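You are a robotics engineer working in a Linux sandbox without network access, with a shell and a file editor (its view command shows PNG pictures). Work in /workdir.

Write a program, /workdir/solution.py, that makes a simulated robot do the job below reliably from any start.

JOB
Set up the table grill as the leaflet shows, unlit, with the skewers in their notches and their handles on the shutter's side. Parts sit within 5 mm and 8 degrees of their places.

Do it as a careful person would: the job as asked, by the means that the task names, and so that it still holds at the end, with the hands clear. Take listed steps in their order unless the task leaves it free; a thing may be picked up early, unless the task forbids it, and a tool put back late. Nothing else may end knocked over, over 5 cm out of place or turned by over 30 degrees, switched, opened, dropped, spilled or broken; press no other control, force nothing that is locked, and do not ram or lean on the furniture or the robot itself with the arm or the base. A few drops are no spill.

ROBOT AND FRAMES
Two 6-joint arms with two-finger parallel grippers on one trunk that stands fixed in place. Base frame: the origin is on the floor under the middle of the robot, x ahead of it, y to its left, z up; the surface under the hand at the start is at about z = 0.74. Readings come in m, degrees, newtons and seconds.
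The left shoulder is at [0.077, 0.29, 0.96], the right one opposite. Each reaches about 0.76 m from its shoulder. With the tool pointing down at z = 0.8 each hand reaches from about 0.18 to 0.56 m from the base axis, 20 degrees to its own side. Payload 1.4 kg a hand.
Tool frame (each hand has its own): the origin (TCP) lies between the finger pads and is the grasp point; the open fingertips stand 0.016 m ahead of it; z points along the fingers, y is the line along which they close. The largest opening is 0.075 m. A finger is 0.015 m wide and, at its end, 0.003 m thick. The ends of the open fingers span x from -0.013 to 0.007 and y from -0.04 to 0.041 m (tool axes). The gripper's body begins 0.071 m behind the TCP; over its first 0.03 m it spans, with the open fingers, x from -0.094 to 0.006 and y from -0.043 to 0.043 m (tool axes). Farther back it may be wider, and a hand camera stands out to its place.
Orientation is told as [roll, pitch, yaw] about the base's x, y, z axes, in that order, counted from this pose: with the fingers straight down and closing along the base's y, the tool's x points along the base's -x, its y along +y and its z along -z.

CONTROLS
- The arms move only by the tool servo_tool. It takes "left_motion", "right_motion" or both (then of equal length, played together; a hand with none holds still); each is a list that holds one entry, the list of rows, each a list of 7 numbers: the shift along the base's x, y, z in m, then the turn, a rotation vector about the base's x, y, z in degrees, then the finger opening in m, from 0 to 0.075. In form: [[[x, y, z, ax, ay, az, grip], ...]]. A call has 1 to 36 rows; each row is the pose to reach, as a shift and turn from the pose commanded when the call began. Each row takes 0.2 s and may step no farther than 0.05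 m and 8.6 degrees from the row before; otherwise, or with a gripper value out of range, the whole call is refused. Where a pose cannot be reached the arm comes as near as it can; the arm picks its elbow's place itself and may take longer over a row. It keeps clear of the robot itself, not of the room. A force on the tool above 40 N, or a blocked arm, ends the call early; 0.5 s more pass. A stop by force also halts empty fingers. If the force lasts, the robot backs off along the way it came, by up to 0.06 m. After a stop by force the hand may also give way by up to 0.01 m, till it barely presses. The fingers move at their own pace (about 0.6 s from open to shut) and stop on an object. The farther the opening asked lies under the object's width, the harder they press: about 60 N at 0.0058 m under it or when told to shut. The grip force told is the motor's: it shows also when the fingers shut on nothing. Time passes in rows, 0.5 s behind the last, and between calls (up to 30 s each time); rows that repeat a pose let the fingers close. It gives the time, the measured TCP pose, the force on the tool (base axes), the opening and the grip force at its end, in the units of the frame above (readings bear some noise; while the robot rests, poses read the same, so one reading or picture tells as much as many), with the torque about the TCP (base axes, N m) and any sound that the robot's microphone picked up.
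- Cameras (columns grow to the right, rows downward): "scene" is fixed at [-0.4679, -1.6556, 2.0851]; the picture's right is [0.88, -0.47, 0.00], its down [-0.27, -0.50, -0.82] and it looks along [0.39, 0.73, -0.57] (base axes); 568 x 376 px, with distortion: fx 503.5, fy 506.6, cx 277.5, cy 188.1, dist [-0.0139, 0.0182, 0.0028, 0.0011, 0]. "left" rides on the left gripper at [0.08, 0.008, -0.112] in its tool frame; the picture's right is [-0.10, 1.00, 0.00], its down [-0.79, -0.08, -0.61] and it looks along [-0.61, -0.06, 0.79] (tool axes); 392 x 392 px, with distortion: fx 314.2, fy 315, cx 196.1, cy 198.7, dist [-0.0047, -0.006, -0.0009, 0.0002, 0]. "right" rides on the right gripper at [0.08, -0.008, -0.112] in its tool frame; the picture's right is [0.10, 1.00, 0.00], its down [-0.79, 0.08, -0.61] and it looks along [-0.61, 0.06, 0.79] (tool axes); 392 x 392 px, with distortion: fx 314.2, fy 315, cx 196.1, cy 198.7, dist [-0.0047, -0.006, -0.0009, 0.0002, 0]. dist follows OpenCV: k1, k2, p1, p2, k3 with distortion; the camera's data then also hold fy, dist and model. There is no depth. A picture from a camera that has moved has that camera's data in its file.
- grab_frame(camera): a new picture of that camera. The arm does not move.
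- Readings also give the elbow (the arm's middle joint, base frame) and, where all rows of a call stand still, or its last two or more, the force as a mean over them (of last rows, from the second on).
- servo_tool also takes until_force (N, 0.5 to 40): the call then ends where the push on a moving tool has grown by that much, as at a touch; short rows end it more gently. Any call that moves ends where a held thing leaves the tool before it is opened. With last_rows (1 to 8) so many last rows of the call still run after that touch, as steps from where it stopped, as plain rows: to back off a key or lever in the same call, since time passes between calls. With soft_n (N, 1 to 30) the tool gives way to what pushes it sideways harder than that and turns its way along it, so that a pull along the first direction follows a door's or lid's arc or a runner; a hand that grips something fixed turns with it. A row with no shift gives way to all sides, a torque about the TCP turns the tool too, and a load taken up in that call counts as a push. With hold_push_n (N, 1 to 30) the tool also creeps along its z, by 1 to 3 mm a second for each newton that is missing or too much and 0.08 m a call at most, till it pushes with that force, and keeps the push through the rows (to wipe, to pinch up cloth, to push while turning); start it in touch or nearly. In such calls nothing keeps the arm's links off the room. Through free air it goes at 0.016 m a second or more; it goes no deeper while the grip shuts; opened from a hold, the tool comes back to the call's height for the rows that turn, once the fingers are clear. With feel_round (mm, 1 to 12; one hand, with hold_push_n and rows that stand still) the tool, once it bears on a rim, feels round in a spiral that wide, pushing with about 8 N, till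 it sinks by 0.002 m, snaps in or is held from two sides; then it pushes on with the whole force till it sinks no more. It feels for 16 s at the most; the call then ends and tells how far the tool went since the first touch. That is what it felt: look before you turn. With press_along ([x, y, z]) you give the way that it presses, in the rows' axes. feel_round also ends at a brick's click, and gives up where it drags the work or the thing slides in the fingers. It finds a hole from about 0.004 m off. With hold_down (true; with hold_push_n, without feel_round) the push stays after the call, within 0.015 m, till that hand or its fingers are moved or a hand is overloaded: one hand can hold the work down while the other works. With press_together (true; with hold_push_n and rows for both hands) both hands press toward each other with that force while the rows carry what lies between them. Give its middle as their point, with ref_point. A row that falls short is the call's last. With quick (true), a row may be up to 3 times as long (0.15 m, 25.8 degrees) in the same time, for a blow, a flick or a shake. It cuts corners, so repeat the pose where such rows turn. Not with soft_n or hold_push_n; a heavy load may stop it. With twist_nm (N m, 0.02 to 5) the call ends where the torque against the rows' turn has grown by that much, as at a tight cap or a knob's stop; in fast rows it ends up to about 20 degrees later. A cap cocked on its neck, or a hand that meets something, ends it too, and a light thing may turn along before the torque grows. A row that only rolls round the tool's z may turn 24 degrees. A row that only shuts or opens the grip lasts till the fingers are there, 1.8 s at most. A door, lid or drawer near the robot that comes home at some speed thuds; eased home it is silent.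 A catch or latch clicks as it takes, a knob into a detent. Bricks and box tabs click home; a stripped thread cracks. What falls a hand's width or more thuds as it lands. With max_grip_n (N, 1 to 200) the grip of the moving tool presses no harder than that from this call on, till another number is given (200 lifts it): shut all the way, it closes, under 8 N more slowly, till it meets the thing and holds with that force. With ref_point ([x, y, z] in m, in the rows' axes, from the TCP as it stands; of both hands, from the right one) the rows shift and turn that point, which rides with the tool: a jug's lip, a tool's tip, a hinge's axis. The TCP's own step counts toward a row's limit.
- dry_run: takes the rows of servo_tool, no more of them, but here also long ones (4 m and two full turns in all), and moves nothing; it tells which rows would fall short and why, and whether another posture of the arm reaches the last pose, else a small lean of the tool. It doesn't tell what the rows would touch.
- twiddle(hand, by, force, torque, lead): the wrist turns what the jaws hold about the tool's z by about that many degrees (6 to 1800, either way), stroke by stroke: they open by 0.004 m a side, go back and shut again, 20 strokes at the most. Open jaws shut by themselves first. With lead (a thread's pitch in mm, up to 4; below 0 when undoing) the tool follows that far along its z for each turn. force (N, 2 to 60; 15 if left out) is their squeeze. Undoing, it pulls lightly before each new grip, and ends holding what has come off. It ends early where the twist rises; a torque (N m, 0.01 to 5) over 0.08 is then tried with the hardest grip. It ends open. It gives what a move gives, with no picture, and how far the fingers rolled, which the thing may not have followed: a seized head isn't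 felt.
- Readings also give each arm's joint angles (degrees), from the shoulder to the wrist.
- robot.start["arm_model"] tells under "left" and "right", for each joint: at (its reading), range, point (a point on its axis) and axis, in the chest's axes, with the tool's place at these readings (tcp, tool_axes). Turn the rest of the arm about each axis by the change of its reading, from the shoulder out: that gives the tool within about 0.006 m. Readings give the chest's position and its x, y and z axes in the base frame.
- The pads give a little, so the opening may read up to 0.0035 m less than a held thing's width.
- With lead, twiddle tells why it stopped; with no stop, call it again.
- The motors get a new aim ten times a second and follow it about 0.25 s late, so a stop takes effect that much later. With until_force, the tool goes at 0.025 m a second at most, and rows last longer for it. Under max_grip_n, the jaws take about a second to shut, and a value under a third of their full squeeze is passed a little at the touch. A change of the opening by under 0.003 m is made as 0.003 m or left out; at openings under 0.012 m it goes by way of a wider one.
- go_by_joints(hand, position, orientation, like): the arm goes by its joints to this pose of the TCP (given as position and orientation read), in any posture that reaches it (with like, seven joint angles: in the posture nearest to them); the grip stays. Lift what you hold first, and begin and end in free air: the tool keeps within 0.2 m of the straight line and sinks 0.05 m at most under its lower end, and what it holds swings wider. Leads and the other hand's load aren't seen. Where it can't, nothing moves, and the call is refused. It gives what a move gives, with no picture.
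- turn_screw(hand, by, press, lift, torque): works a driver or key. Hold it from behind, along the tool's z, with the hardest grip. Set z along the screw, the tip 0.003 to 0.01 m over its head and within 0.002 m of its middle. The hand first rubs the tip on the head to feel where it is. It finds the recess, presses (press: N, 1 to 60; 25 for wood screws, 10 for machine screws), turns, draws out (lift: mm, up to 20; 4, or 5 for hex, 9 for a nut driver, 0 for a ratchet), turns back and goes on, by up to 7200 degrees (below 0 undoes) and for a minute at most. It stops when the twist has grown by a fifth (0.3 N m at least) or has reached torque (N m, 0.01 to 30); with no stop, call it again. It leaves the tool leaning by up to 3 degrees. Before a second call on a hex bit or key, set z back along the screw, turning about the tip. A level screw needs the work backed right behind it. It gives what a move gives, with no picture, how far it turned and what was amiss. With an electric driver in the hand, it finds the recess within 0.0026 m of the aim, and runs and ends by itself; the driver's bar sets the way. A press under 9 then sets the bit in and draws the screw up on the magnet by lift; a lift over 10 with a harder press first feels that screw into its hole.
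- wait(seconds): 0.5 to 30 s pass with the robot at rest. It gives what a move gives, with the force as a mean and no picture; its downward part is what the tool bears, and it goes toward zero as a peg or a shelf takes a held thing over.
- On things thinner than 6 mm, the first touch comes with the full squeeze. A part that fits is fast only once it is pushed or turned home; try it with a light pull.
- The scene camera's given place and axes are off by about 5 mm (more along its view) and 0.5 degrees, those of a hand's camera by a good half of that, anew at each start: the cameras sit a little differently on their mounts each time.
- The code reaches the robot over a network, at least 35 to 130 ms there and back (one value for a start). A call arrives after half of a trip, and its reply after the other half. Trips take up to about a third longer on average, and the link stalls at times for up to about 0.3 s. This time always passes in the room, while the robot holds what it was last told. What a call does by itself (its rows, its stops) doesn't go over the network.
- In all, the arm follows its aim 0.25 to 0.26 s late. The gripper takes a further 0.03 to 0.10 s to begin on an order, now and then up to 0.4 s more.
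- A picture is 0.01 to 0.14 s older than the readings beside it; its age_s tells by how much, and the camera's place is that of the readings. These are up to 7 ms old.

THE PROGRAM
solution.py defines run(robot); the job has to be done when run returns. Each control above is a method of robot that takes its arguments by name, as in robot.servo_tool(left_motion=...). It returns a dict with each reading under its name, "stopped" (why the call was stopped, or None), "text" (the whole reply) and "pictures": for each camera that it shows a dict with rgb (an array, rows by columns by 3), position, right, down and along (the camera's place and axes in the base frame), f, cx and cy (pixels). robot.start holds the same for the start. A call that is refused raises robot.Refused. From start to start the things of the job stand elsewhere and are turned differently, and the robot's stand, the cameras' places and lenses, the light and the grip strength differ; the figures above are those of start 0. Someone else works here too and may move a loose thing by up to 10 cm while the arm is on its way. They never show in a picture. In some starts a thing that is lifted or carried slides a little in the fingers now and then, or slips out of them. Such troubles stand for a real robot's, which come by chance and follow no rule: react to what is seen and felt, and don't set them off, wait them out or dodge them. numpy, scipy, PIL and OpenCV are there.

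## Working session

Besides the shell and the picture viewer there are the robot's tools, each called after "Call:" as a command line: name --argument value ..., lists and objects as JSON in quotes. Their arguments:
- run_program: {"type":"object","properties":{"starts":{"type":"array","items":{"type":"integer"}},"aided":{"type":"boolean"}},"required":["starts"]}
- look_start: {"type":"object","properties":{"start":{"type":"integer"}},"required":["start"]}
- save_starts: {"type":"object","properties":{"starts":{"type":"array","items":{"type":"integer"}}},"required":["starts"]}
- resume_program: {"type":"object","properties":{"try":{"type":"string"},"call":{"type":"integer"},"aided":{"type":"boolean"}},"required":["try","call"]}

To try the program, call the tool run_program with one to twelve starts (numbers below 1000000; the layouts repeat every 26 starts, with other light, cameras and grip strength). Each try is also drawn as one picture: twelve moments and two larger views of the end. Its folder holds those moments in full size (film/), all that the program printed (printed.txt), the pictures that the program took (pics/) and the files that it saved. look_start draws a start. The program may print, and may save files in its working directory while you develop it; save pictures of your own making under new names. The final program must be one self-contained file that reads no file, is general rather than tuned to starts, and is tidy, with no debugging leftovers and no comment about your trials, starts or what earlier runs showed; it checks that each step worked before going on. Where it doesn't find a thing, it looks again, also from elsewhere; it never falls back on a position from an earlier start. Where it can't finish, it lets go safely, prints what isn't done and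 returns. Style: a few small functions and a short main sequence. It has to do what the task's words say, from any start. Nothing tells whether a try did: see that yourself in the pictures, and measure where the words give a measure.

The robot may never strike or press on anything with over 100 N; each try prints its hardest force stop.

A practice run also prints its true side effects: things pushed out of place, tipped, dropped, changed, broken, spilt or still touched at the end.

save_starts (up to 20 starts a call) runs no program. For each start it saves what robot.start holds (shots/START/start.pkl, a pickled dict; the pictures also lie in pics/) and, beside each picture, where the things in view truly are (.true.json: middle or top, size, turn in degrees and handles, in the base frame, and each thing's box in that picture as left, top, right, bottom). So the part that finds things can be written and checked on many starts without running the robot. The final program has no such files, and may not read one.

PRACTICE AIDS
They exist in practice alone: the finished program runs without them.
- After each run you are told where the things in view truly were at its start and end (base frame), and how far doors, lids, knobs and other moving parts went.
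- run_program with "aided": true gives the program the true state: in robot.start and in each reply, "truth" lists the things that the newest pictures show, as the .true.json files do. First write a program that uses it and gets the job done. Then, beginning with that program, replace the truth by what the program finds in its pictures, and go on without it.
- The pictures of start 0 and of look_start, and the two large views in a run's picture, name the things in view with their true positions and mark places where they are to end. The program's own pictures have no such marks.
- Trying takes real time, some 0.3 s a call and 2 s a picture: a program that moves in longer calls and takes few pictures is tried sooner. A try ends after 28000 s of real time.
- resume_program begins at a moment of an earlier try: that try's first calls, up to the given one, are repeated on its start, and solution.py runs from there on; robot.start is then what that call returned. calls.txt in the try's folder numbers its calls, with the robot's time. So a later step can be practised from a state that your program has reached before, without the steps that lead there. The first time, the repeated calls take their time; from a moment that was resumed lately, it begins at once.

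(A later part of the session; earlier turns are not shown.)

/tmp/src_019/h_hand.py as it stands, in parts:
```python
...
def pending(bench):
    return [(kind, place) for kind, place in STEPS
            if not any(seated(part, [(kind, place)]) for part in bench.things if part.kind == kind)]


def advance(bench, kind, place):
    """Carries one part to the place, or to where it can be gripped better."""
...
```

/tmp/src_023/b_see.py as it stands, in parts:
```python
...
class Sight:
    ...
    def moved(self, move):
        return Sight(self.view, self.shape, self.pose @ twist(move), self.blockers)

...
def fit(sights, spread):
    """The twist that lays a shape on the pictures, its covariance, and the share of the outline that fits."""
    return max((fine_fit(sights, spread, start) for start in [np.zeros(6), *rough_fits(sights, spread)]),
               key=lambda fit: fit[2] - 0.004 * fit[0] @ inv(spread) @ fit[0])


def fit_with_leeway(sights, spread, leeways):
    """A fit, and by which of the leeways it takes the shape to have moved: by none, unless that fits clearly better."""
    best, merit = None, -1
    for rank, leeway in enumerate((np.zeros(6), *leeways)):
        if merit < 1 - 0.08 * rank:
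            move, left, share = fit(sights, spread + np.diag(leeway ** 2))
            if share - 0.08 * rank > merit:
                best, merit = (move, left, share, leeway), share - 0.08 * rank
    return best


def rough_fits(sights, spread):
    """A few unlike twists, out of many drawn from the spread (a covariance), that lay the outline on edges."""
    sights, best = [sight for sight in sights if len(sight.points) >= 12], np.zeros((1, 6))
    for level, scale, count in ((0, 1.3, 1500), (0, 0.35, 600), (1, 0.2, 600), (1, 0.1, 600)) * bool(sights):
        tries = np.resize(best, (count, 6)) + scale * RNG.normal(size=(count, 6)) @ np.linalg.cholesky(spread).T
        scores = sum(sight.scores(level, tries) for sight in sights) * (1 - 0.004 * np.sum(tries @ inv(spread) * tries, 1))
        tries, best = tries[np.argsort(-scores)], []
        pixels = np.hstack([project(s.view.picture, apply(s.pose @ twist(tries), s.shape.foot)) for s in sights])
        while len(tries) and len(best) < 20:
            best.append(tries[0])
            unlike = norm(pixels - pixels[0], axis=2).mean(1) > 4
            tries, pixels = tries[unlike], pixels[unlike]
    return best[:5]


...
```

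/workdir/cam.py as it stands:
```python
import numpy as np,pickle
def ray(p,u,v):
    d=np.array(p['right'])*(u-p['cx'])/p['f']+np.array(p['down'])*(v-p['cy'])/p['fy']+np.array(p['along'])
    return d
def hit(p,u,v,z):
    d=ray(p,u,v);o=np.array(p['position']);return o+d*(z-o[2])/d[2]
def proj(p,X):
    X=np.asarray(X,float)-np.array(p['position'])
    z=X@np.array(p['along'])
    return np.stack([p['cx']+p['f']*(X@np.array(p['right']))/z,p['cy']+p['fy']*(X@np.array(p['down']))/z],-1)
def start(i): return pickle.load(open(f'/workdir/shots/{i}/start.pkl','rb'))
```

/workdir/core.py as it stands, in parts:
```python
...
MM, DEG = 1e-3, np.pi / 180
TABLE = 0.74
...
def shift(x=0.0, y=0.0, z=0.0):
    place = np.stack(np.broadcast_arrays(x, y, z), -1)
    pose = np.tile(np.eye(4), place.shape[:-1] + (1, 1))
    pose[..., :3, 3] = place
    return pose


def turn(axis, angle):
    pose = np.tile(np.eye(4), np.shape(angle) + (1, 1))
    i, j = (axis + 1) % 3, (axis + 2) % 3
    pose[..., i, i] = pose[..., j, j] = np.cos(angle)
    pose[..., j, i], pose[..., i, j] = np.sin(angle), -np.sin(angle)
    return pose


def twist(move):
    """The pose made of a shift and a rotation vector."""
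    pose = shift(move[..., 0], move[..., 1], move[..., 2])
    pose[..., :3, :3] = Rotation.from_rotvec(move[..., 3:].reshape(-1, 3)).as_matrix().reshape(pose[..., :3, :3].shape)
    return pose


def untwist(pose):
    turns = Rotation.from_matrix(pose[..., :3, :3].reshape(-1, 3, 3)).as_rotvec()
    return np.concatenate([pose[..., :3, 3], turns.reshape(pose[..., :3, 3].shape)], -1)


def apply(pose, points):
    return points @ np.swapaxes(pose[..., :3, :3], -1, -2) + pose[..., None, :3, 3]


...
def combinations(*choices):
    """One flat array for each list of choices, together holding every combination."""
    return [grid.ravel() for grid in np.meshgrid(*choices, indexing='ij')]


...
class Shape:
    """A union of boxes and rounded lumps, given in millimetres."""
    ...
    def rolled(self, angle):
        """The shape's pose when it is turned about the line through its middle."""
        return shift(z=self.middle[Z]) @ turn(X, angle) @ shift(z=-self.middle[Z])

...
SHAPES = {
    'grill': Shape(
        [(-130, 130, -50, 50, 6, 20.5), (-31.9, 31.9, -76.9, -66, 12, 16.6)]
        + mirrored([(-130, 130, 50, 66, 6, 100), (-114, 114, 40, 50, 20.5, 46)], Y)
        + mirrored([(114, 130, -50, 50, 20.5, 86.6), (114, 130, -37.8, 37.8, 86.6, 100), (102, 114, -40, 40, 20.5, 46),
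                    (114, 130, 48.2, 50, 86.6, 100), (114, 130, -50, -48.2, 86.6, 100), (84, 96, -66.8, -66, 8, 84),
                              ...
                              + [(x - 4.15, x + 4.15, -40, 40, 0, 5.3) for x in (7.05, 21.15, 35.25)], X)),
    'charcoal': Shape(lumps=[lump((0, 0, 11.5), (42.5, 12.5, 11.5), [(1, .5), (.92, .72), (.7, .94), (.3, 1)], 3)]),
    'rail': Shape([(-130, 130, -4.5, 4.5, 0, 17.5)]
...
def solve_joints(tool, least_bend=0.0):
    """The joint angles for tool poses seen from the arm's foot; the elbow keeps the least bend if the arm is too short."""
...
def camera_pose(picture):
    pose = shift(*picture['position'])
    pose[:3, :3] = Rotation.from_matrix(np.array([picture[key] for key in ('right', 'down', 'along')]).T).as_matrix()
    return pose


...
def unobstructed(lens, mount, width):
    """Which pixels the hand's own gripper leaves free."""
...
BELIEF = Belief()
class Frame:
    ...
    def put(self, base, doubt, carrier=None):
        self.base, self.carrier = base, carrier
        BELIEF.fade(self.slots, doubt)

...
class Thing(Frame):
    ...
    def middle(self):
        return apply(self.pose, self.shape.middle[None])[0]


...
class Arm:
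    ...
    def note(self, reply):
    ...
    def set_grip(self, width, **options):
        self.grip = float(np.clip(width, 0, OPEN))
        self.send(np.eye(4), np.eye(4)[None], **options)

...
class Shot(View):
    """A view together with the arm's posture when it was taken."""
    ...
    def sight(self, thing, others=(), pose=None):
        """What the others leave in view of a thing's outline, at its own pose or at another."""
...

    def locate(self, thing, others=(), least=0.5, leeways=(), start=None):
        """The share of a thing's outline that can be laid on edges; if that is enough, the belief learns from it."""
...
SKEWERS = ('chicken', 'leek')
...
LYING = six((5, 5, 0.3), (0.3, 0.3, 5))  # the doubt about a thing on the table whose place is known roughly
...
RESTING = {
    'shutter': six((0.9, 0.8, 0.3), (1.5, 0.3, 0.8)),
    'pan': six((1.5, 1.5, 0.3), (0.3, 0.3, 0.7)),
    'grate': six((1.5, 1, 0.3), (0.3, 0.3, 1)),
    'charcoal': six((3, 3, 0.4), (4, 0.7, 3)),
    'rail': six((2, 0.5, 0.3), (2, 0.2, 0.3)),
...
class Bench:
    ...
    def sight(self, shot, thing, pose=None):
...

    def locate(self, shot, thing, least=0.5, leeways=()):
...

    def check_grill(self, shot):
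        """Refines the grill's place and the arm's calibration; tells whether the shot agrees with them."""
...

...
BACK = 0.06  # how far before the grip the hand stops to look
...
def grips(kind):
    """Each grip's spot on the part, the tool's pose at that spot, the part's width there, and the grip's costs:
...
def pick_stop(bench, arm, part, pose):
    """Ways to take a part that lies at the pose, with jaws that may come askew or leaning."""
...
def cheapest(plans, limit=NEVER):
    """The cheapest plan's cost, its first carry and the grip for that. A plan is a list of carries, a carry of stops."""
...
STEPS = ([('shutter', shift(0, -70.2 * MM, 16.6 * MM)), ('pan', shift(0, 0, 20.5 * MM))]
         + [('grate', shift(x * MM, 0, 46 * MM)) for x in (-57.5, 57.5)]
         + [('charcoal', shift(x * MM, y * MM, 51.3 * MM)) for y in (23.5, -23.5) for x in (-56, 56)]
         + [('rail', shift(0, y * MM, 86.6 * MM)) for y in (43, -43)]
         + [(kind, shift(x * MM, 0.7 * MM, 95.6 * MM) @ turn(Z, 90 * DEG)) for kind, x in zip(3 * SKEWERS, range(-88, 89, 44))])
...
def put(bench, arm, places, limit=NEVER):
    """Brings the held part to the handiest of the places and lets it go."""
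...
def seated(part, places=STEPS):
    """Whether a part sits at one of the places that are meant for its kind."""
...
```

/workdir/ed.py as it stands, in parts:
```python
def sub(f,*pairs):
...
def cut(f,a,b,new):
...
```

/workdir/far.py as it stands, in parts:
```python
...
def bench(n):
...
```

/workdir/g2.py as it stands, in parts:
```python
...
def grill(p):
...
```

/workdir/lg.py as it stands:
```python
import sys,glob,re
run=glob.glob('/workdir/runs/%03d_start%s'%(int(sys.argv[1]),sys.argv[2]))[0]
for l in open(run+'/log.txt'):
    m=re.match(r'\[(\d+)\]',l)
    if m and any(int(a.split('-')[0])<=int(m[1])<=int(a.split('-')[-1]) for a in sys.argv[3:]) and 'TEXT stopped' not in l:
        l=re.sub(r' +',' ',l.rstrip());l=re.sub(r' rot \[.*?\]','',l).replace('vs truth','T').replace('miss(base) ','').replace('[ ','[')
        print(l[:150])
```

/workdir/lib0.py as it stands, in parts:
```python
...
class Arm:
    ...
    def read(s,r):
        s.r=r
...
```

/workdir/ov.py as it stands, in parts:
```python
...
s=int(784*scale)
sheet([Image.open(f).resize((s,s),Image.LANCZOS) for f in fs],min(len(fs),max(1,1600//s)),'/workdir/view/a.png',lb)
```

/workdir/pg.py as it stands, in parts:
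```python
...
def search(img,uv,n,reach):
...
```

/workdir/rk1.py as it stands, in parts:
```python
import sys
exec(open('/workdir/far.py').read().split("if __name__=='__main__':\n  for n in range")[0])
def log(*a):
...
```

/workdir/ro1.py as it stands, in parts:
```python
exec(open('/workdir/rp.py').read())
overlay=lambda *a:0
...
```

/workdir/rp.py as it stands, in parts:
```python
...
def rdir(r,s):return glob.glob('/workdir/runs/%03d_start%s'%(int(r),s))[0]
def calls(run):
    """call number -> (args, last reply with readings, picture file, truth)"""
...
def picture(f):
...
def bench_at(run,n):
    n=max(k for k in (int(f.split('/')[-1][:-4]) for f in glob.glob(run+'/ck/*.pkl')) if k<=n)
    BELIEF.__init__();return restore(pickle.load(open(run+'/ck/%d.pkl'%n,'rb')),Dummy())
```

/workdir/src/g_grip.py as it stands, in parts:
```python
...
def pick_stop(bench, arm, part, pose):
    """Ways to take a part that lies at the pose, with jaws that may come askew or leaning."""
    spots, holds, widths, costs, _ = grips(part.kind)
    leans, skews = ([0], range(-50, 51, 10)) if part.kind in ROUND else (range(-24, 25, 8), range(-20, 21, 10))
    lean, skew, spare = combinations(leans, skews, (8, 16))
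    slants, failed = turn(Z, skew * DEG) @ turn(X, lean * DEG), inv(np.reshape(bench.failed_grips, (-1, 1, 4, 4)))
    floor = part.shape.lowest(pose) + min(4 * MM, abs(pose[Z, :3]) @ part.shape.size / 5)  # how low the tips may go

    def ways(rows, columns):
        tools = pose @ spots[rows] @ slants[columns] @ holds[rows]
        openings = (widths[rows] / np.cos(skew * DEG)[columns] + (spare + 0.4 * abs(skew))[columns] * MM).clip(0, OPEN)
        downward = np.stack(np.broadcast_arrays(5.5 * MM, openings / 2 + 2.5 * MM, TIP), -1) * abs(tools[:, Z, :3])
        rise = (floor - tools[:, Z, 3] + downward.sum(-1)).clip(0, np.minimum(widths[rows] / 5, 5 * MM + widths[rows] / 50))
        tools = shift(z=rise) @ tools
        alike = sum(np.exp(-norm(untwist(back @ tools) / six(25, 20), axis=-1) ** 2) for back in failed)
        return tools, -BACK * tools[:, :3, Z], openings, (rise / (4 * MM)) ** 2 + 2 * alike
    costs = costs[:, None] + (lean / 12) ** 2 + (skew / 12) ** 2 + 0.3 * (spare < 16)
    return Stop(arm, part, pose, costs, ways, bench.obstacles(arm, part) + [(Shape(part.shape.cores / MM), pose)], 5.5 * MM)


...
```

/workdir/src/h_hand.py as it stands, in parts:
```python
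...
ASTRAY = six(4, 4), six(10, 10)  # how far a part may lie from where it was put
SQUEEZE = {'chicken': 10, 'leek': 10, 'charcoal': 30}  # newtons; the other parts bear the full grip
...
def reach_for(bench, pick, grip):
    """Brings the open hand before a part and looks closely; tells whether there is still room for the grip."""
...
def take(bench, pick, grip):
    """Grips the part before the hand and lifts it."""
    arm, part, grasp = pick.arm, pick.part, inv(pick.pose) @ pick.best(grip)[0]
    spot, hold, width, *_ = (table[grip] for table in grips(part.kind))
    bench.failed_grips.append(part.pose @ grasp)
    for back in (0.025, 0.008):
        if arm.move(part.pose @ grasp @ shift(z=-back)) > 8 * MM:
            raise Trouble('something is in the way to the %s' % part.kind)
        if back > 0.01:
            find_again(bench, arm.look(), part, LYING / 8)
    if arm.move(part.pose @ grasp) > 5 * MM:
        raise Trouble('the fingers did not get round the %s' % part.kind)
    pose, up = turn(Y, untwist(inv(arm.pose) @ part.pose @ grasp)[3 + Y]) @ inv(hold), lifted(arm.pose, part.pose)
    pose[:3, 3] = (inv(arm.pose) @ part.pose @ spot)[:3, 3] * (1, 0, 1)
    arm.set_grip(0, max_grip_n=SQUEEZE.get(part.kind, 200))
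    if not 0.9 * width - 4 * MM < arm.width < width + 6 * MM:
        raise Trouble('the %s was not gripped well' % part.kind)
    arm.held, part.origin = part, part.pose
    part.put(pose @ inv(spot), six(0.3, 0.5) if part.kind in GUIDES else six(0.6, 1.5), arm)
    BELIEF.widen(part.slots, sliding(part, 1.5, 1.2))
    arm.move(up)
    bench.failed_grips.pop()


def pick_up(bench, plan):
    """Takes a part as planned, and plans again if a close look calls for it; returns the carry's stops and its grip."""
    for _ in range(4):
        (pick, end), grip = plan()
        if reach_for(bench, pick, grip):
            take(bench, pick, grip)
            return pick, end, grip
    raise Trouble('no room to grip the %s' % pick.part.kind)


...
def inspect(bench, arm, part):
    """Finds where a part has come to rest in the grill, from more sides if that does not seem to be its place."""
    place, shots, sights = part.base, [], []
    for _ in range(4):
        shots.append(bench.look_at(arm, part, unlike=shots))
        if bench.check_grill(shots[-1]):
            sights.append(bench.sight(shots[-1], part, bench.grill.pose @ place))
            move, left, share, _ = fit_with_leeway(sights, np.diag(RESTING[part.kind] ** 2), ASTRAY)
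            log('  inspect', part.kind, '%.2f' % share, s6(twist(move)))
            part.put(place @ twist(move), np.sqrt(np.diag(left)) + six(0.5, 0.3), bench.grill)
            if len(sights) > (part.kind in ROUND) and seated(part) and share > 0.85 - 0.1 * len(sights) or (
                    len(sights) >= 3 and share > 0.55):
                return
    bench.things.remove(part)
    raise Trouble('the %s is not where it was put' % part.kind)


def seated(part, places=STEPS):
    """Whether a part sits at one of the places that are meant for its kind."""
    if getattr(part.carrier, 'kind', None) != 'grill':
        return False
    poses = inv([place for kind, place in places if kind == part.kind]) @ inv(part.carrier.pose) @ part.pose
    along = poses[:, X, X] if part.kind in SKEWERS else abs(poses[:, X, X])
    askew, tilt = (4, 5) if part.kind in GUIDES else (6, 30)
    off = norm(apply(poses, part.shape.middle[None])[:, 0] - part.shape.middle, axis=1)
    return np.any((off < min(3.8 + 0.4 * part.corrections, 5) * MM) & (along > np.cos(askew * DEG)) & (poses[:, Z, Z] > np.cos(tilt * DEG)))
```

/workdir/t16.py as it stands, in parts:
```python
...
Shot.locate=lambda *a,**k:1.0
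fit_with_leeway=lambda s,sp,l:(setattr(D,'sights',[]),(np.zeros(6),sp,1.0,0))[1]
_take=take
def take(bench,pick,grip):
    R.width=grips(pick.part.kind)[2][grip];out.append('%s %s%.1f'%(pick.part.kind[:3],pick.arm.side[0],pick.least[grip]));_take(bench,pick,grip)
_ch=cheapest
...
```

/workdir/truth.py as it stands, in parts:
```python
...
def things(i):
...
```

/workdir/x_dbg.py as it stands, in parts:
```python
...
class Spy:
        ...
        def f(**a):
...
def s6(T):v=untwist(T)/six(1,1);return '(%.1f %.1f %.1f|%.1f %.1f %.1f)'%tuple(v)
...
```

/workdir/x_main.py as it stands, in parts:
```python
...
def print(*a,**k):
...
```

```bash
cd /workdir; export OMP_NUM_THREADS=1; python lg.py 23 81 254-259 | tail -22; cat > c1.py <<'EOF'
exec(open('/workdir/rp.py').read())
def log(*a):pass
b=bench_at(rdir(23,81),254)
print(s6(b.grill.pose))
ch=[t for t in b.things if t.kind=='charcoal']
for c in ch:print(s6(inv(b.grill.pose)@c.pose),seated(c))
G=grips('charcoal')
for c in ch:
  base=c.base
  for dx,dy in((0,0),(5,0),(-5,0),(0,5),(0,-5),(0,8),(0,-8)):
    place=min((p for k,p in STEPS if k=='charcoal'),key=lambda p:norm((p-base)[:3,3]))
    c.put(shift(dx*MM,dy*MM)@place,RESTING['charcoal']);c.carrier=b.grill;o=[]
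    for a in b.arms:
        try:
            cost,(st,),g=cheapest([[(pick_stop(b,a,c,c.pose),)]]);o.append('%s %.1f x%d'%(a.side[0],cost,G.spots[g][0,3]*1000))
        except Trouble:o.append('none')
    print(place[:2,3]*1000,dx,dy,o,flush=True)
  c.put(base,RESTING['charcoal'],b.grill)
EOF
python c1.py
```

```text
[254] inspect charcoal 0.79 (-3.3 -0.4 0.2|-0.0 -0.2 -0.6)
[254] inspected charcoal 0.79/0.80/0.85 err [0.9 1.1 0.1] tilt 0 TRUE [-5. -1.9 0.2] yaw 0 tilt 0
[254] PLACED charcoal (-3.3 -0.5 0.3|-0.0 -0.2 -0.6) False
[254] CHECKPOINT 8 cpu 87 wall 695
[254] cheapest 0.0 0.0s
[254] cheapest 0.0 0.0s
[254] cheapest 0.0 0.1s
[254] cheapest 7.5 0.5s
[254] hardship [5. 5. 5. 7.5] 0
[254] cheapest inf 5.4s
[254] cheapest 9.0 1.2s
[254] cheapest 9.8 0.5s
[255] go r [15.7 46.5 54.3 78.1 -7.5 72.7] miss [-0.1 -0.2 -0.4 0.7 -0.7 -0.4] 0.1s
[256] loc r grill 0.81*/0.81 421 moved (0.5 0.1 -0.4|0.0 -0.0 -0.0) T [13.4 8.6 -0. ]
[256] loc r charcoal 0.84 67 moved (0.2 -1.3 -0.2|2.5 0.1 0.1) T [1.1 -0.6 -0.2] tilt 0
[257] grip 30.0 -> 29.9
[258] go r [15.1 55.4 53.6 69.8 -40.3 -71.3] miss [-0.1 0.9 -2.3 1.7 0.4 0.6] 0.1s
[259] loc r grill 0.94 321 moved (1.7 0.7 0.1|-0.0 -0.1 -0.0) T [13.4 8.5 -0. ]
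[259] loc r charcoal 0.96 24 moved (0.1 0.1 0.2|1.6 -0.2 -0.0) T [1.1 -0.8 0. ] tilt 0
[259] cheapest inf 4.7s
[259] TROUBLE in cheapest : no way to handle the charcoal
[259] FAILED no way to handle the charcoal
(529.8 -29.4 740.0|0.1 -0.0 -89.2)
(-54.8 25.2 52.2|5.5 0.0 -0.5) True
(55.7 25.1 51.6|-0.0 -1.5 179.3) True
(51.9 -24.4 51.6|-0.0 -0.2 -0.5) False
(-56.4 -22.7 51.3|-1.4 -0.0 1.1) True
[-56.   23.5] 0 0 ['l 4.0 x24', 'r 3.5 x24']
[-56.   23.5] 5 0 ['l 3.1 x24', 'r 2.6 x24']
[-56.   23.5] -5 0 ['l 2.8 x-24', 'r 4.0 x-24']
[-56.   23.5] 0 5 ['l 6.2 x-24', 'r 5.8 x24']
[-56.   23.5] 0 -5 ['l 5.0 x-24', 'r 3.9 x24']
[-56.   23.5] 0 8 ['l 11.8 x34', 'r 12.1 x34']
[-56.   23.5] 0 -8 ['l 5.3 x-24', 'r 7.1 x34']
[56.  23.5] 0 0 ['l 4.8 x-24', 'r 3.5 x-24']
[56.  23.5] 5 0 ['l 5.6 x24', 'r 2.9 x24']
[56.  23.5] -5 0 ['l 4.7 x-24', 'r 2.0 x-24']
[56.  23.5] 0 5 ['l 6.5 x-24', 'r 4.7 x-24']
[56.  23.5] 0 -5 ['l 6.3 x-34', 'r 3.8 x-24']
[56.  23.5] 0 8 ['none', 'r 11.8 x-34']
[56.  23.5] 0 -8 ['l 6.3 x-24', 'r 4.0 x-24']
[ 56.  -23.5] 0 0 ['none', 'r 8.9 x-34']
[ 56.  -23.5] 5 0 ['none', 'none']
[ 56.  -23.5] -5 0 ['none', 'r 5.9 x24']
[ 56.  -23.5] 0 5 ['none', 'r 4.2 x-24']
[ 56.  -23.5] 0 -5 ['none', 'none']
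[ 56.  -23.5] 0 8 ['l 5.6 x-24', 'r 4.1 x-24']
[ 56.  -23.5] 0 -8 ['none', 'none']
[-56.  -23.5] 0 0 ['l 8.9 x34', 'none']
[-56.  -23.5] 5 0 ['l 6.1 x-24', 'none']
[-56.  -23.5] -5 0 ['none', 'none']
[-56.  -23.5] 0 5 ['l 5.0 x-24', 'r 8.3 x34']
[-56.  -23.5] 0 -5 ['none', 'none']
[-56.  -23.5] 0 8 ['l 4.5 x-34', 'r 3.9 x24']
[-56.  -23.5] 0 -8 ['none', 'none']
```

```bash
cd /workdir; cat > ch7.py <<'EOF'
import glob,re,sys
import numpy as np
np.set_printoptions(precision=1,suppress=True,linewidth=200)
V=lambda s:np.array([float(x) for x in s.split()])
for r in sorted(sum((glob.glob('runs/%03d_*'%int(a)) for a in sys.argv[1:]),[])):
    d={}
    for l in open(r+'/log.txt'):
        if m:=re.search(r'release \((.*?)\|(.*?)\) opening (\d+)',l):d=dict(lean=V(m[2])[[0,2]],z=V(m[1])[2],op=int(m[3]),w=w)
        if m:=re.search(r'grip 0.0 -> (\S+)',l):w=float(m[1])
        if m:=re.search(r'(?:bottom charcoal|nudged) \[(.*?)\]',l):d['bel']=V(m[1]);d['n']=d.get('n',-1)+1
        if m:=re.search(r'go (.) \[(.*?)\]',l):
            if 'bel' not in d:d['go']=m[1]+'%4d%4d'%tuple(V(m[2])[4:])
        if m:=re.search(r'before release TRUE \[(.*?)\]',l):d['pre']=V(m[1])
        if m:=re.search(r'opened TRUE \[(.*?)\]',l):d['opened']=V(m[1])
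        if m:=re.search(r'inspected charcoal.*err \[(.*?)\].*TRUE \[(.*?)\]',l):
            if 'bel' in d:print(r[5:8]+r[14:],d['go'],'lean%4d z%4.1f sp%3d n%d'%(d['lean'][0],d['z'],d['op']-d['w'],d['n']),'bel',d['bel'],'pre',d['pre'],'open',d.get('opened',np.zeros(3))[:2],'end',V(m[2])[:2],'e',V(m[1])[:2])
            d={}
EOF
python ch7.py 23
```

```text
02379 l   5  44 lean   8 z 2.0 sp 11 n3 bel [-0.6  0.3  0.3] pre [ 1.6 -4.   2.2] open [ 1.4 -0.9] end [ 1.4 -0.9] e [-0.8  0.6]
02379 r  -4 -72 lean   0 z 2.0 sp 11 n2 bel [ 0.6  0.1 -1.6] pre [ 0.2 -4.7  2.2] open [ 0.  -1.5] end [ 0.  -1.5] e [-0.4  0.9]
02379 l  17  43 lean  -4 z 2.0 sp  5 n0 bel [-0.6 -0.1  0.6] pre [ 2.1 -1.7  1.2] open [2.6 0.3] end [2.6 0.3] e [-0.1  0.7]
02379 r   6 102 lean   4 z11.0 sp  5 n0 bel [-0.1 -0.4  0.2] pre [-2.2 -1.5 13.2] open [-1.7  0.4] end [-1.7  0.4] e [0.1 0.7]
02381 r   1 114 lean   4 z-1.0 sp 11 n0 bel [-0.5  0.8  0.7] pre [ 1.  -0.9  1.2] open [1.  1.1] end [1.  1.1] e [ 0.2 -0.4]
02381 r  -4 -62 lean   0 z 2.0 sp 11 n0 bel [-0.3  1.1  0.4] pre [-0.  -1.9  4.2] open [-0.   1.1] end [-0.   1.1] e [-0.3  0.4]
02381 l  25  63 lean  -4 z 6.0 sp  5 n0 bel [ 0.2  0.4 -1.3] pre [-1.   1.1  5.2] open [0.  0.1] end [0.  0.1] e [-0.4  1. ]
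02381 r -17 -69 lean   0 z 6.0 sp  5 n0 bel [ 0.1 -0.4 -0.4] pre [-5.  -1.9  5.2] open [-5.  -1.9] end [-5.  -1.9] e [0.9 1.1]
02383 l  -1  65 lean   0 z 2.0 sp 10 n0 bel [-0.   0.7  0.5] pre [1.  1.1 2.2] open [1.  2.1] end [1.  2.1] e [-2.  -0.6]
02383 r -18 -57 lean   0 z 2.0 sp  5 n0 bel [-0.7 -0.7 -0.2] pre [-2.  -0.9  2.2] open [-2.   1.1] end [-2.   1.1] e [ 2.1 -0.6]
02383 l  21  75 lean   0 z 2.0 sp  5 n1 bel [-0.3 -0.8 -0.6] pre [-1.   1.1  1.2] open [-0.   0.1] end [-0.   0.1] e [ 0.4 -0.8]
02383 l   8  60 lean   0 z 6.0 sp  5 n0 bel [0.4 0.5 0.7] pre [1.  1.1 7.2] open [0.  3.1] end [0.  3.1] e [0.5 1.7]
02383 l  29  65 lean   0 z 2.0 sp 11 n0 bel [ 0.7 -0.  -0.2] pre [3.  1.1 4.2] open [ 5.  -0.9] end [ 5.  -0.9] e [-0.7 -0.3]
02383 l  42  57 lean   0 z 2.0 sp  5 n0 bel [-0.7 -0.1 -0.1] pre [ 1.  -0.9  1.2] open [ 1.  -0.9] end [ 1.  -0.9] e [0.7 0.5]
02387 l  24  63 lean   4 z 2.0 sp  5 n1 bel [-0.2 -0.2  0.6] pre [2.  0.1 2.2] open [ 2.  -1.9] end [ 2.  -1.9] e [-0.  -0.5]
02387 r  -1 -60 lean   0 z 6.0 sp  5 n0 bel [-0.3  0.8  1.4] pre [2.  1.1 7.2] open [-1.   2.1] end [-1.   2.1] e [-0.6 -0.6]
02387 r -18 115 lean   0 z 2.0 sp  5 n2 bel [-0.6 -0.5 -2.9] pre [2.  0.1 3.2] open [1.  0.1] end [1.  0.1] e [0.8 0.1]
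02387 r -29 -66 lean   0 z 6.0 sp  5 n1 bel [-0.5 -0.5  1.5] pre [-0.   3.1 11.2] open [ 1.  -1.9] end [ 1.  -1.9] e [0.1 0.1]
02389 l  -3  56 lean   0 z 2.0 sp 11 n3 bel [-0.3 -0.9  0.3] pre [0.4 2.1 5.2] open [0.4 2.1] end [0.4 2.1] e [ 2.1 -0. ]
02389 r -17 -65 lean   0 z-1.0 sp 11 n0 bel [-0.1 -0.2  1.9] pre [ 2.  -1.4  2.2] open [1.4 0.8] end [1.4 0.8] e [-1.7 -0.9]
02389 l   9  54 lean  -4 z 2.0 sp  5 n2 bel [-0.1 -0.4 -0.9] pre [-0.7  1.5  3.2] open [0.5 2.2] end [0.5 2.2] e [-2.3 -0.3]
02391 l  18  73 lean   0 z 2.0 sp  5 n0 bel [-0.5 -0.3  1.2] pre [1.  0.  2.2] open [1. 0.] end [1. 0.] e [ 0.3 -0.1]
02391 l  -1-115 lean   0 z-1.0 sp  5 n2 bel [0.1 0.5 1.8] pre [4.  2.  3.2] open [ 3. -1.] end [ 3. -1.] e [-0.9  1.5]
02391 l  35  73 lean  -4 z 2.0 sp  5 n1 bel [ 0.6 -0.5  0.5] pre [1.  1.1 2.2] open [1.  5.1] end [1.  5.1] e [-1.7  0.6]
02391 l  31  67 lean   0 z11.0 sp  5 n0 bel [-0.5  0.8  2.3] pre [ 2.   1.1 12.2] open [3.  2.1] end [3.  2.1] e [-0.9 -1.3]
02391 r -30 -65 lean   0 z11.0 sp  5 n0 bel [ 0.2  0.3 -1. ] pre [-0.   1.1 10.2] open [-0.   2.1] end [-0.   2.1] e [0.6 0.1]
```

```bash
cd /workdir; export OMP_NUM_THREADS=1; cat ro1.py | head -30; cat > c2.py <<'EOF'
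exec(open('/workdir/rp.py').read())
def log(*a):pass
V=lambda s:np.array([float(x) for x in s.split()])
E=[];ims=[]
for run in sorted(glob.glob('/workdir/runs/023_*')):
    C=calls(run);L=open(run+'/log.txt').read().split('\n')
    for i,l in enumerate(L):
        m=re.match(r'\[(\d+)\] +opened TRUE \[(.*?)\]',l)
        if not m:continue
        n,true=int(m[1]),V(m[2]);a,last,f,truth=C[n]
        k=min(k for k in (int(f.split('/')[-1][:-4]) for f in glob.glob(run+'/ck/*.pkl')) if k>n)
        b=bench_at(run,k);arm=next(x for x in b.arms if x.side==a['camera'])
        k0=max(k for k in (int(f.split('/')[-1][:-4]) for f in glob.glob(run+'/ck/*.pkl')) if k<n)
        arm.note(last);pic=picture(f);arm.joints=solve_joints(inv(arm.foot.base)@camera_pose(pic)@inv(arm.camera.base))
        shot=Shot(arm,pic,unobstructed(pic,inv(arm.pose)@arm.camera.pose,arm.width))
        tcp=inv(b.grill.pose)@arm.pose
        place=min((p for k,p in STEPS if k=='charcoal'),key=lambda p:norm((p-tcp)[:3,3]))
        near=[t for t in b.things if t.kind=='charcoal' and t.carrier is b.grill and norm((inv(b.grill.pose)@t.pose-place)[:2,3])<.02]
        if not near:continue
        part=near[0];part.put(place,RESTING['charcoal'],b.grill)
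        g=b.check_grill(shot);ng=len(b.sight(shot,b.grill).points);npts=len(b.sight(shot,part).points)
        share=shot.locate(part,[b.grill]+b.things,0.5)
        est=(apply(inv(b.grill.pose),part.middle[None])[0]-apply(place,part.shape.middle[None])[0])*1000
        sd=np.sqrt(np.diag(BELIEF.spread)[part.slots][:2])*1000
        print(run[-2:],n,g,ng,npts,'%.2f'%share,'true',true[:2],'est',est[:2],'err',(est-true)[:2],'sd',sd);E.append((est-true)[:2]);ims.append(shot.im)
print(np.mean(E,0),np.std(E,0))
W=Image.new('RGB',(392*4,392*2))
for i,im in enumerate(ims[::3][:8]):W.paste(im.resize((392,392)),(392*(i%4),392*(i//4)))
W.save('/workdir/view/a.png')
EOF
python c2.py
```

```text
exec(open('/workdir/rp.py').read())
overlay=lambda *a:0
def log(*a):pass
def shot_at(b,C,n):
    a,last,f,tr=C[n];p=picture(f);arm=next(x for x in b.arms if x.side==a['camera']);arm.note(last)
    arm.joints=solve_joints(inv(arm.foot.base)@camera_pose(p)@inv(arm.camera.base));D.truth=tr or []
    return Shot(arm,p,unobstructed(p,inv(arm.pose)@arm.camera.pose,arm.width))
def rolled(shape,angle):return shift(z=10.5*MM)@turn(X,angle)@shift(z=-10.5*MM)
if __name__=='__main__':
  for r,s in [a.split(':') for a in sys.argv[1:]]:
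    run=rdir(r,s);C=calls(run);T=open(run+'/log.txt').read()
    for seg in T.split('CHECKPOINT')[:-1]:
        m=re.search(r'\[(\d+)\]\s+inspected (chicken|leek) .*tilt (\d+)',seg)
        if not m:continue
        ns=[int(x) for x in re.findall(r'\[(\d+)\]\s+inspect ',seg)][-2:]
        b=bench_at(run,int(m[1]));part=[t for t in b.things if t.kind==m[2] and t.carrier is b.grill]
        place=[p for k,p in STEPS[10:]][len([t for t in b.things if t.kind in SKEWERS and t.carrier is b.grill])-1]
        part=min(part,key=lambda t:norm(t.base[:3,3]-place[:3,3]));S={a:[] for a in(0,45,-45,90)}
        for n in ns:
            sh=shot_at(b,C,n);b.check_grill(sh)
            for a in S:S[a].append(b.sight(sh,part,b.grill.pose@place@rolled(part.shape,a*DEG)))
        print(r,s,m[1],m[2],'tilt',m[3],['%.2f'%_fit(S[a],np.diag(RESTING['leek']**2))[2] for a in S],flush=True)
79 184 True 79 56 0.94 true [ 1.4 -0.9] est [ 1.4 -0.3] err [0.  0.6] sd [0.6 0.8]
79 214 True 96 56 0.92 true [ 0.  -1.5] est [-0.7  0.4] err [-0.7  1.9] sd [0.6 0.8]
79 242 True 96 41 0.96 true [2.6 0.3] est [3.1 0.1] err [ 0.5 -0.2] sd [0.8 0.7]
79 270 True 150 51 0.90 true [-1.7  0.4] est [-0.1  0.6] err [1.6 0.2] sd [0.7 0.8]
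81 160 True 81 66 0.88 true [1.  1.1] est [0.  1.1] err [-1. -0.] sd [0.8 0.8]
81 187 True 85 60 0.94 true [-0.   1.1] est [-0.4  1.3] err [-0.4  0.2] sd [0.6 0.7]
81 217 True 199 16 1.00 true [0.  0.1] est [3.6 0.2] err [3.6 0.1] sd [1.9 1.1]
81 245 True 148 20 1.00 true [-5.  -1.9] est [-4.  -0.8] err [1.  1.1] sd [1.7 1. ]
83 228 True 86 63 0.92 true [1.  2.1] est [-0.7  2.1] err [-1.7  0. ] sd [0.5 0.8]
83 258 True 157 5 0.00 true [-2.   1.1] est [ 0. -0.] err [ 2.  -1.1] sd [3. 3.]
83 289 True 115 21 1.00 true [-0.   0.1] est [-0.3 -1.5] err [-0.3 -1.6] sd [1.7 0.9]
83 341 True 84 45 0.90 true [0.  3.1] est [1.3 3.4] err [1.3 0.3] sd [0.9 0.9]
83 372 True 102 43 0.94 true [ 5.  -0.9] est [ 7.4 -0.3] err [2.4 0.6] sd [1.4 0.8]
83 408 True 98 35 0.98 true [ 1.  -0.9] est [2.1 0.1] err [1.1 1. ] sd [1.4 0.8]
87 174 True 101 7 0.00 true [ 2.  -1.9] est [-0.  0.] err [-2.   1.9] sd [3. 3.]
87 202 True 95 59 0.99 true [-1.   2.1] est [0.  1.2] err [ 1.  -0.9] sd [0.8 0.8]
87 231 True 75 54 0.94 true [1.  0.1] est [-1.7 -0.4] err [-2.7 -0.5] sd [1.  0.8]
87 294 True 150 13 1.00 true [ 1.  -1.9] est [-1.8 -1.2] err [-2.8  0.7] sd [2.1 1.3]
89 224 True 117 63 0.96 true [0.4 2.1] est [-0.1  1.5] err [-0.5 -0.6] sd [0.5 0.8]
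89 268 True 87 38 0.98 true [1.4 0.8] est [-0.1  0.1] err [-1.5 -0.7] sd [1.2 0.9]
89 360 True 172 27 1.00 true [0.5 2.2] est [0.2 2.1] err [-0.3 -0.1] sd [1.6 1. ]
91 191 True 137 19 1.00 true [1. 0.] est [ 0.9 -0.7] err [-0.1 -0.7] sd [1.7 1. ]
91 220 True 95 59 0.97 true [ 3. -1.] est [-2.5  2.1] err [-5.5  3.1] sd [0.7 0.9]
91 274 True 192 0 0.00 true [1.  5.1] est [-0.  0.] err [-1.  -5.1] sd [3. 3.]
91 507 True 169 21 1.00 true [3.  2.1] est [0.6 1.5] err [-2.4 -0.6] sd [1.6 0.8]
91 537 True 248 0 0.00 true [-0.   2.1] est [-0.  0.] err [-0.  -2.1] sd [3. 3.]
[-0.3 -0.1] [1.9 1.5]
```

View /workdir/view/a.png

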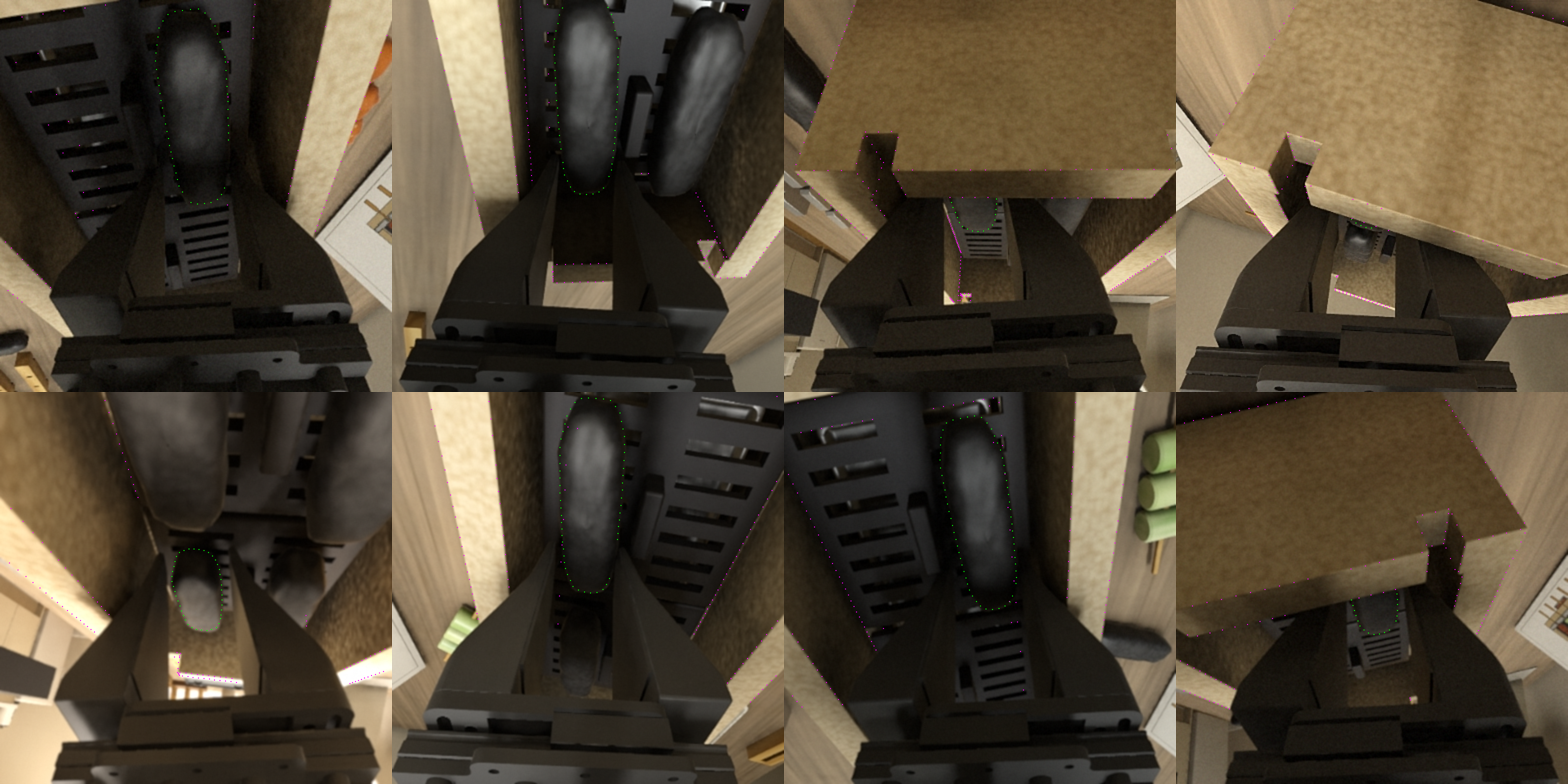

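```bash
cd /workdir; export OMP_NUM_THREADS=1; cat > /tmp/e.py <<'EOF'
from ed import *
sub('g_grip.py','''    lean, skew, spare = combinations(leans, skews, (8, 16))
    slants, failed = turn(Z, skew * DEG) @ turn(X, lean * DEG), inv(np.reshape(bench.failed_grips, (-1, 1, 4, 4)))
''','''    cramped = part.kind == 'charcoal' and part.carrier is not None  # in the grill, a narrow or shallow grip may be the only one
    lean, skew, spare, short = combinations(leans, *[(skews, (8, 16), [0]), ((-10, 0, 10), (5, 8), (0, 4, 7))][cramped])
    slants, failed = turn(Z, skew * DEG) @ turn(X, lean * DEG), inv(np.reshape(bench.failed_grips, (-1, 1, 4, 4)))
''','slants[columns] @ holds[rows]\n','slants[columns] @ holds[rows] @ shift(z=-short[columns] * MM)\n',
'+ 0.3 * (spare < 16)','+ 0.3 * (spare < 16) + (spare < 8) + (short / 4) ** 2',
'[(Shape(part.shape.cores / MM), pose)], 5.5 * MM)','[(Shape(part.shape.cores / MM), pose)], (5.5 - cramped) * MM)')
EOF
PYTHONPATH=. python /tmp/e.py; python build.py; sed -i "s/o.append('%s %.1f x%d'%(a.side\[0\],cost,G.spots\[g\]\[0,3\]\*1000))/o.append('%s %.1f x%d v%d'%(a.side[0],cost,G.spots[g][0,3]*1000,st.costs[g].argmin()%6))/; s/^for c in ch:$/for c in ch[2:]:/" c1.py; time python c1.py
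```

```text
(529.8 -29.4 740.0|0.1 -0.0 -89.2)
(-54.8 25.2 52.2|5.5 0.0 -0.5) True
(55.7 25.1 51.6|-0.0 -1.5 179.3) True
(51.9 -24.4 51.6|-0.0 -0.2 -0.5) False
(-56.4 -22.7 51.3|-1.4 -0.0 1.1) True
[ 56.  -23.5] 0 0 ['l 7.7 x-24 v1', 'r 5.0 x0 v1']
[ 56.  -23.5] 5 0 ['l 7.7 x-24 v1', 'r 5.0 x0 v1']
[ 56.  -23.5] -5 0 ['l 7.8 x-24 v1', 'r 4.4 x24 v0']
[ 56.  -23.5] 0 5 ['l 5.6 x-24 v0', 'r 3.0 x-24 v3']
[ 56.  -23.5] 0 -5 ['none', 'r 9.2 x-24 v2']
[ 56.  -23.5] 0 8 ['l 4.0 x-24 v4', 'r 3.1 x-24 v3']
[ 56.  -23.5] 0 -8 ['none', 'none']
[-56.  -23.5] 0 0 ['l 5.9 x0 v1', 'r 6.9 x24 v1']
[-56.  -23.5] 5 0 ['l 4.5 x-24 v0', 'r 6.9 x24 v1']
[-56.  -23.5] -5 0 ['l 5.4 x0 v0', 'r 6.9 x24 v1']
[-56.  -23.5] 0 5 ['l 3.7 x-24 v4', 'r 4.3 x24 v4']
[-56.  -23.5] 0 -5 ['l 7.0 x-24 v1', 'none']
[-56.  -23.5] 0 8 ['l 3.1 x-24 v4', 'r 2.9 x24 v3']
[-56.  -23.5] 0 -8 ['l 11.0 x24 v2', 'none']
real	0m40.430s
user	0m37.581s
sys	0m2.831s
```

```bash
cd /workdir; grep -E "inspected charcoal|END char" runs/022_start60/log.txt | cut -c1-150; python lg.py 22 60 485-530 | grep -vE "loc . grill|cheapest|go " | head -70
```

```text
[214]   inspected charcoal 0.90/0.89 err [-0.9  0.7 -0.3] tilt 0 TRUE [-1.   1.1  0.2] yaw 0 tilt 0
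[241]   inspected charcoal 0.85/0.90 err [-1.3 -0.1  0.3] tilt 0 TRUE [-1.   1.1  0.2] yaw 2 tilt 0
[312]   inspected charcoal 0.90/0.97 err [-4.8  1.8 -0.2] tilt 0 TRUE [ 8.1 -1.8  0.2] yaw 1 tilt 0
[355]   inspected charcoal 0.94 err [ 1.1  0.2 -0.2] tilt 0 TRUE [-0.5  3.1  0.2] yaw 2 tilt 0
[740] END charcoal [10.3 -2.4  0.2] yaw 2 tilt 0
[740] END charcoal [-0.5  3.1  0.2] yaw 2 tilt 0
[740] END charcoal [-0.8  3.1  0.2] yaw 3 tilt 0
[740] END charcoal [-0.   0.   0.2] yaw 1 tilt 0
[485] loc l leek 0.85/0.93* 141 moved (7.0 0.6 -2.9|4.1 -1.7 -4.1) T [-0.5 6.6 -3.8] tilt 9
[485] release (0.0 -2.3 1.3|-12.8 0.0 -0.0) opening 38
[487] move [-0.4 0.5 1.8] F [2.6 -1.7 0.2]
[488] loc l leek 0.95 143 moved (0.7 0.2 -0.3|0.6 -0.2 0.0) T [-0.2 7. -4.9] tilt 12
[489] move [-1.2 -0.7 -0.7] F [3.9 -1.6 -0.3]
[490] move [1. -0.5 3. ] F [1.6 -1. 1.4]
[491] move [2.8 -1.1 3.4] F [0.4 0.6 2.9]
[492] loc l leek 0.55*/0.48/0.52 147 moved (0.1 0.1 0.6|-0.4 5.8 -0.3) T [-2.8 7.9 -6.1] tilt 15
[492] bottom leek [1.5 3.6 5.3] top 12.9
[493] move [2.8 -1. -1.9] F [5.6 -3.6 0.2]
[493] nudged [1.2 3. 3.4]
[494] move [2. -1.2 0.8] F [6.8 -2.7 -1.1]
[494] nudged [1.4 2.2 4.1]
[495] move [1.9 -0.8 0.5] F [6.6 -3.5 -0.6]
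[495] nudged [1. 2.1 4.6]
[496] move [-8.5 6.1 -5.2] F [-0.2 0.2 -1.4]
[498] loc l leek 0.52*/0.52/0.52 149 moved (-0.0 -0.0 -0.0|0.2 -0.2 0.0) T [0. 6.5 -4. ] tilt 16
[498] release (0.0 -1.2 1.1|-6.4 0.0 0.0) opening 38
[500] move [-0.3 0.9 -3.1] F [4.1 -2.6 0.5]
[501] loc l leek 0.44*/0.47/0.57 149 moved (-0.0 0.0 -0.0|-0.0 0.0 0.0) T [-0.1 7.2 -2.1] tilt 2
[502] move [0.6 0. 3.5] F [-0.6 -0.3 0.7]
[503] move [1.6 -0.1 2.8] F [0. 0.2 4.6]
[504] move [3.4 -1.7 0.1] F [-3.3 3.2 -0.4]
[505] loc l leek 0.50*/0.49/0.50 136 moved (0.0 -0.0 0.0|0.0 -0.0 -0.0) T [-2.5 7.4 -5.5] tilt 5
[505] bottom leek [2.8 4.2 -0.1] top 1.0
[506] move [3.5 -2.3 0.8] F [5.1 -3.3 1.4]
[506] nudged [2.5 3.9 0.7]
[507] move [3.4 -1.6 0.7] F [6.6 -3.4 -0.2]
[507] nudged [2. 3.8 1.4]
[508] move [2.9 -2.5 0.4] F [7.9 -4.1 -0.5]
[508] nudged [2.7 3.2 1.8]
[509] move [-12.8 9.8 -7.9] F [1.2 -0.4 -1.7]
[511] loc l leek 0.52*/0.54/0.53 155 moved (0.5 0.1 0.0|0.1 2.4 -0.1) T [-2.3 9.1 -1.9] tilt 3
[511] release (0.0 0.0 1.0|0.0 -0.0 0.0) opening 37
[513] move [-0.6 1.2 -0.3] F [-1.9 1.1 0.6]
[514] loc l leek 0.51*/0.54/0.60 155 moved (0.0 0.0 -0.1|0.2 0.1 0.0) T [-2.8 9.2 -3.8] tilt 5
[515] move [1.8 0.4 0.1] F [3.9 -3.5 2.2]
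[516] move [2.6 0.5 3.4] F [-0.4 -0.1 2. ]
[517] move [4.2 -1.6 6.4] F [-0.3 0.1 5.8]
[518] move [-1.6 0.5 -6.1] F [-0.2 0.2 -1.3]
[520] loc l leek 0.42/0.53*/0.54 145 moved (0.5 0.1 0.7|0.1 5.7 -0.2) T [-0.5 9.4 -5.7] tilt 30
[520] release (0.0 0.0 1.0|-0.0 0.0 0.0) opening 38
[522] move [0.3 0.6 1.1] F [-0.3 -0.4 0.7]
[523] loc l leek 0.50*/0.57/0.57 145 moved (0.3 0.1 0.0|0.1 0.3 0.0) T [-3.2 10.6 -1.3] tilt 4
[524] move [-0.6 0.1 2.9] F [-0.1 0.7 0.9]
[525] move [4.3 -0.7 4.6] F [-4.6 3.4 2.6]
[526] move [6.5 -2. 7.4] F [-1.2 1.5 6.8]
[527] move [-2. 1.1 -8.2] F [-0.1 -0.1 -1.7]
```

```bash
cd /workdir; export OMP_NUM_THREADS=1; cat > /tmp/e.py <<'EOF'
from ed import *
cut('b_see.py','def fit_with_leeway','def rough_fits','''def fit_with_leeway(sights, spread, leeways, jumps=()):
    """A fit, and by which of the leeways it takes the shape to have moved: by none, unless that fits clearly better.

    The jumps are other poses in which the shape may lie, seen from the expected one.
    """
    best, merit, still = None, -1, np.zeros(6)
    for penalty, leeway, jump in [(0, still, still), *((0.06, still, jump) for jump in map(untwist, jumps)),
                                  *((0.08 * rank, leeway, still) for rank, leeway in enumerate(leeways, 1))]:
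        if merit < 1 - penalty:
            move, left, share = fit([sight.moved(jump) for sight in sights], spread + np.diag(leeway ** 2))
            if share - penalty > merit:
                best, merit = (untwist(twist(jump) @ twist(move)), left, share, leeway), share - penalty
    return best


''')
sub('h_hand.py','''    place, shots, sights = part.base, [], []
''','''    place, shots, sights = part.base, [], []
    rolls = part.shape.rolled(np.array((-45, 45, 90)) * DEG) if part.kind in SKEWERS else ()
''','RESTING[part.kind] ** 2), ASTRAY)','RESTING[part.kind] ** 2), ASTRAY, rolls)','else (6, 30)','else (6, 30 if part.kind == \'charcoal\' else 20)',
'min(3.8 + 0.4 * part.corrections, 5)','min(3.4 + 0.4 * part.corrections, 5)',
'''    """Grips the part before the hand and lifts it."""''','''    """Grips the part before the hand and lifts it, unless its width shows that it has rolled on its side."""''',
'''    arm.set_grip(0, max_grip_n=SQUEEZE.get(part.kind, 200))
''','''    opening = arm.grip
    arm.set_grip(0, max_grip_n=SQUEEZE.get(part.kind, 200))
    if part.kind in SKEWERS and not part.carrier and 16 * MM < arm.width < 22 * MM < 0.85 * width:
        arm.set_grip(opening)
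        arm.move(arm.pose @ shift(z=-BACK))
        part.put(shift(z=3.5 * MM) @ part.pose @ part.shape.rolled(90 * DEG), LYING)
        return False
''','''    bench.failed_grips.pop()
''','''    bench.failed_grips.pop()
    return True
''','''        if reach_for(bench, pick, grip):
            take(bench, pick, grip)
''','''        if reach_for(bench, pick, grip) and take(bench, pick, grip):
''')
sub('t16.py','lambda s,sp,l:','lambda s,sp,*l:',';_take(bench,pick,grip)',';return _take(bench,pick,grip)')
EOF
PYTHONPATH=. python /tmp/e.py; python build.py; cat > c3.py <<'EOF'
# a tipped skewer, offline
import sys
exec(open('/workdir/far.py').read().split("if __name__=='__main__':\n  for n in range")[0])
def log(*a):
    if a[0] in('PLACED','  release'):print('  ',*a,flush=True)
for n,x,y,yaw in((0,.33,.05,90),(0,.33,.05,20),(5,.36,-.05,130),(5,.45,-.3,0)):
    out=[];b=bench(n);t=time.time()
    for k,p in STEPS[:10]:
        next(t for t in b.things if t.kind==k and t.carrier is not b.grill).put(p,RESTING[k],b.grill)
    b.things=[t for t in b.things if t.kind!='chicken'];c=Thing('chicken',shift(x,y,TABLE+3.5*MM)@turn(Z,yaw*DEG)@SHAPES['chicken'].rolled(90*DEG),LYING);b.things.append(c)
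    try:
        for _ in range(3):
            if seated(c):break
            advance(b,pending(b))
    except Trouble as e:print(e)
    print(n,out,seated(c),time.time()-t)
EOF
python c3.py
```

```text
     release (0.0 3.4 11.2|19.2 0.0 -0.0) opening 34
   PLACED chicken (0.0 0.0 0.0|0.0 0.0 0.0) False
     release (-0.0 2.3 1.3|12.8 -0.0 0.0) opening 40
   PLACED chicken (0.0 0.0 0.0|0.0 0.0 0.0) True
0 ['|12.1', 'chi r3.3', '|1.2', 'chi r0.5'] True 22.49821376800537
     release (0.0 4.5 12.4|25.6 -0.0 0.0) opening 34
   PLACED chicken (0.0 0.0 0.0|0.0 0.0 0.0) False
     release (0.0 2.3 1.3|12.8 -0.0 -0.0) opening 40
   PLACED chicken (0.0 0.0 0.0|0.0 0.0 0.0) True
0 ['|13.2', 'chi r3.5', '|1.2', 'chi r0.5'] True 12.601232528686523
     release (-0.0 4.5 12.4|25.6 -0.0 0.0) opening 34
   PLACED chicken (-0.0 -0.0 0.0|0.0 0.0 0.0) False
     release (-0.0 0.0 1.0|-0.0 -0.0 0.0) opening 40
   PLACED chicken (0.0 0.0 0.0|0.0 0.0 0.0) True
5 ['|15.8', 'chi r7.5', '|0.0', 'chi l0.0'] True 18.067732095718384
no way to handle the chicken
5 [] False 2.327414035797119
```

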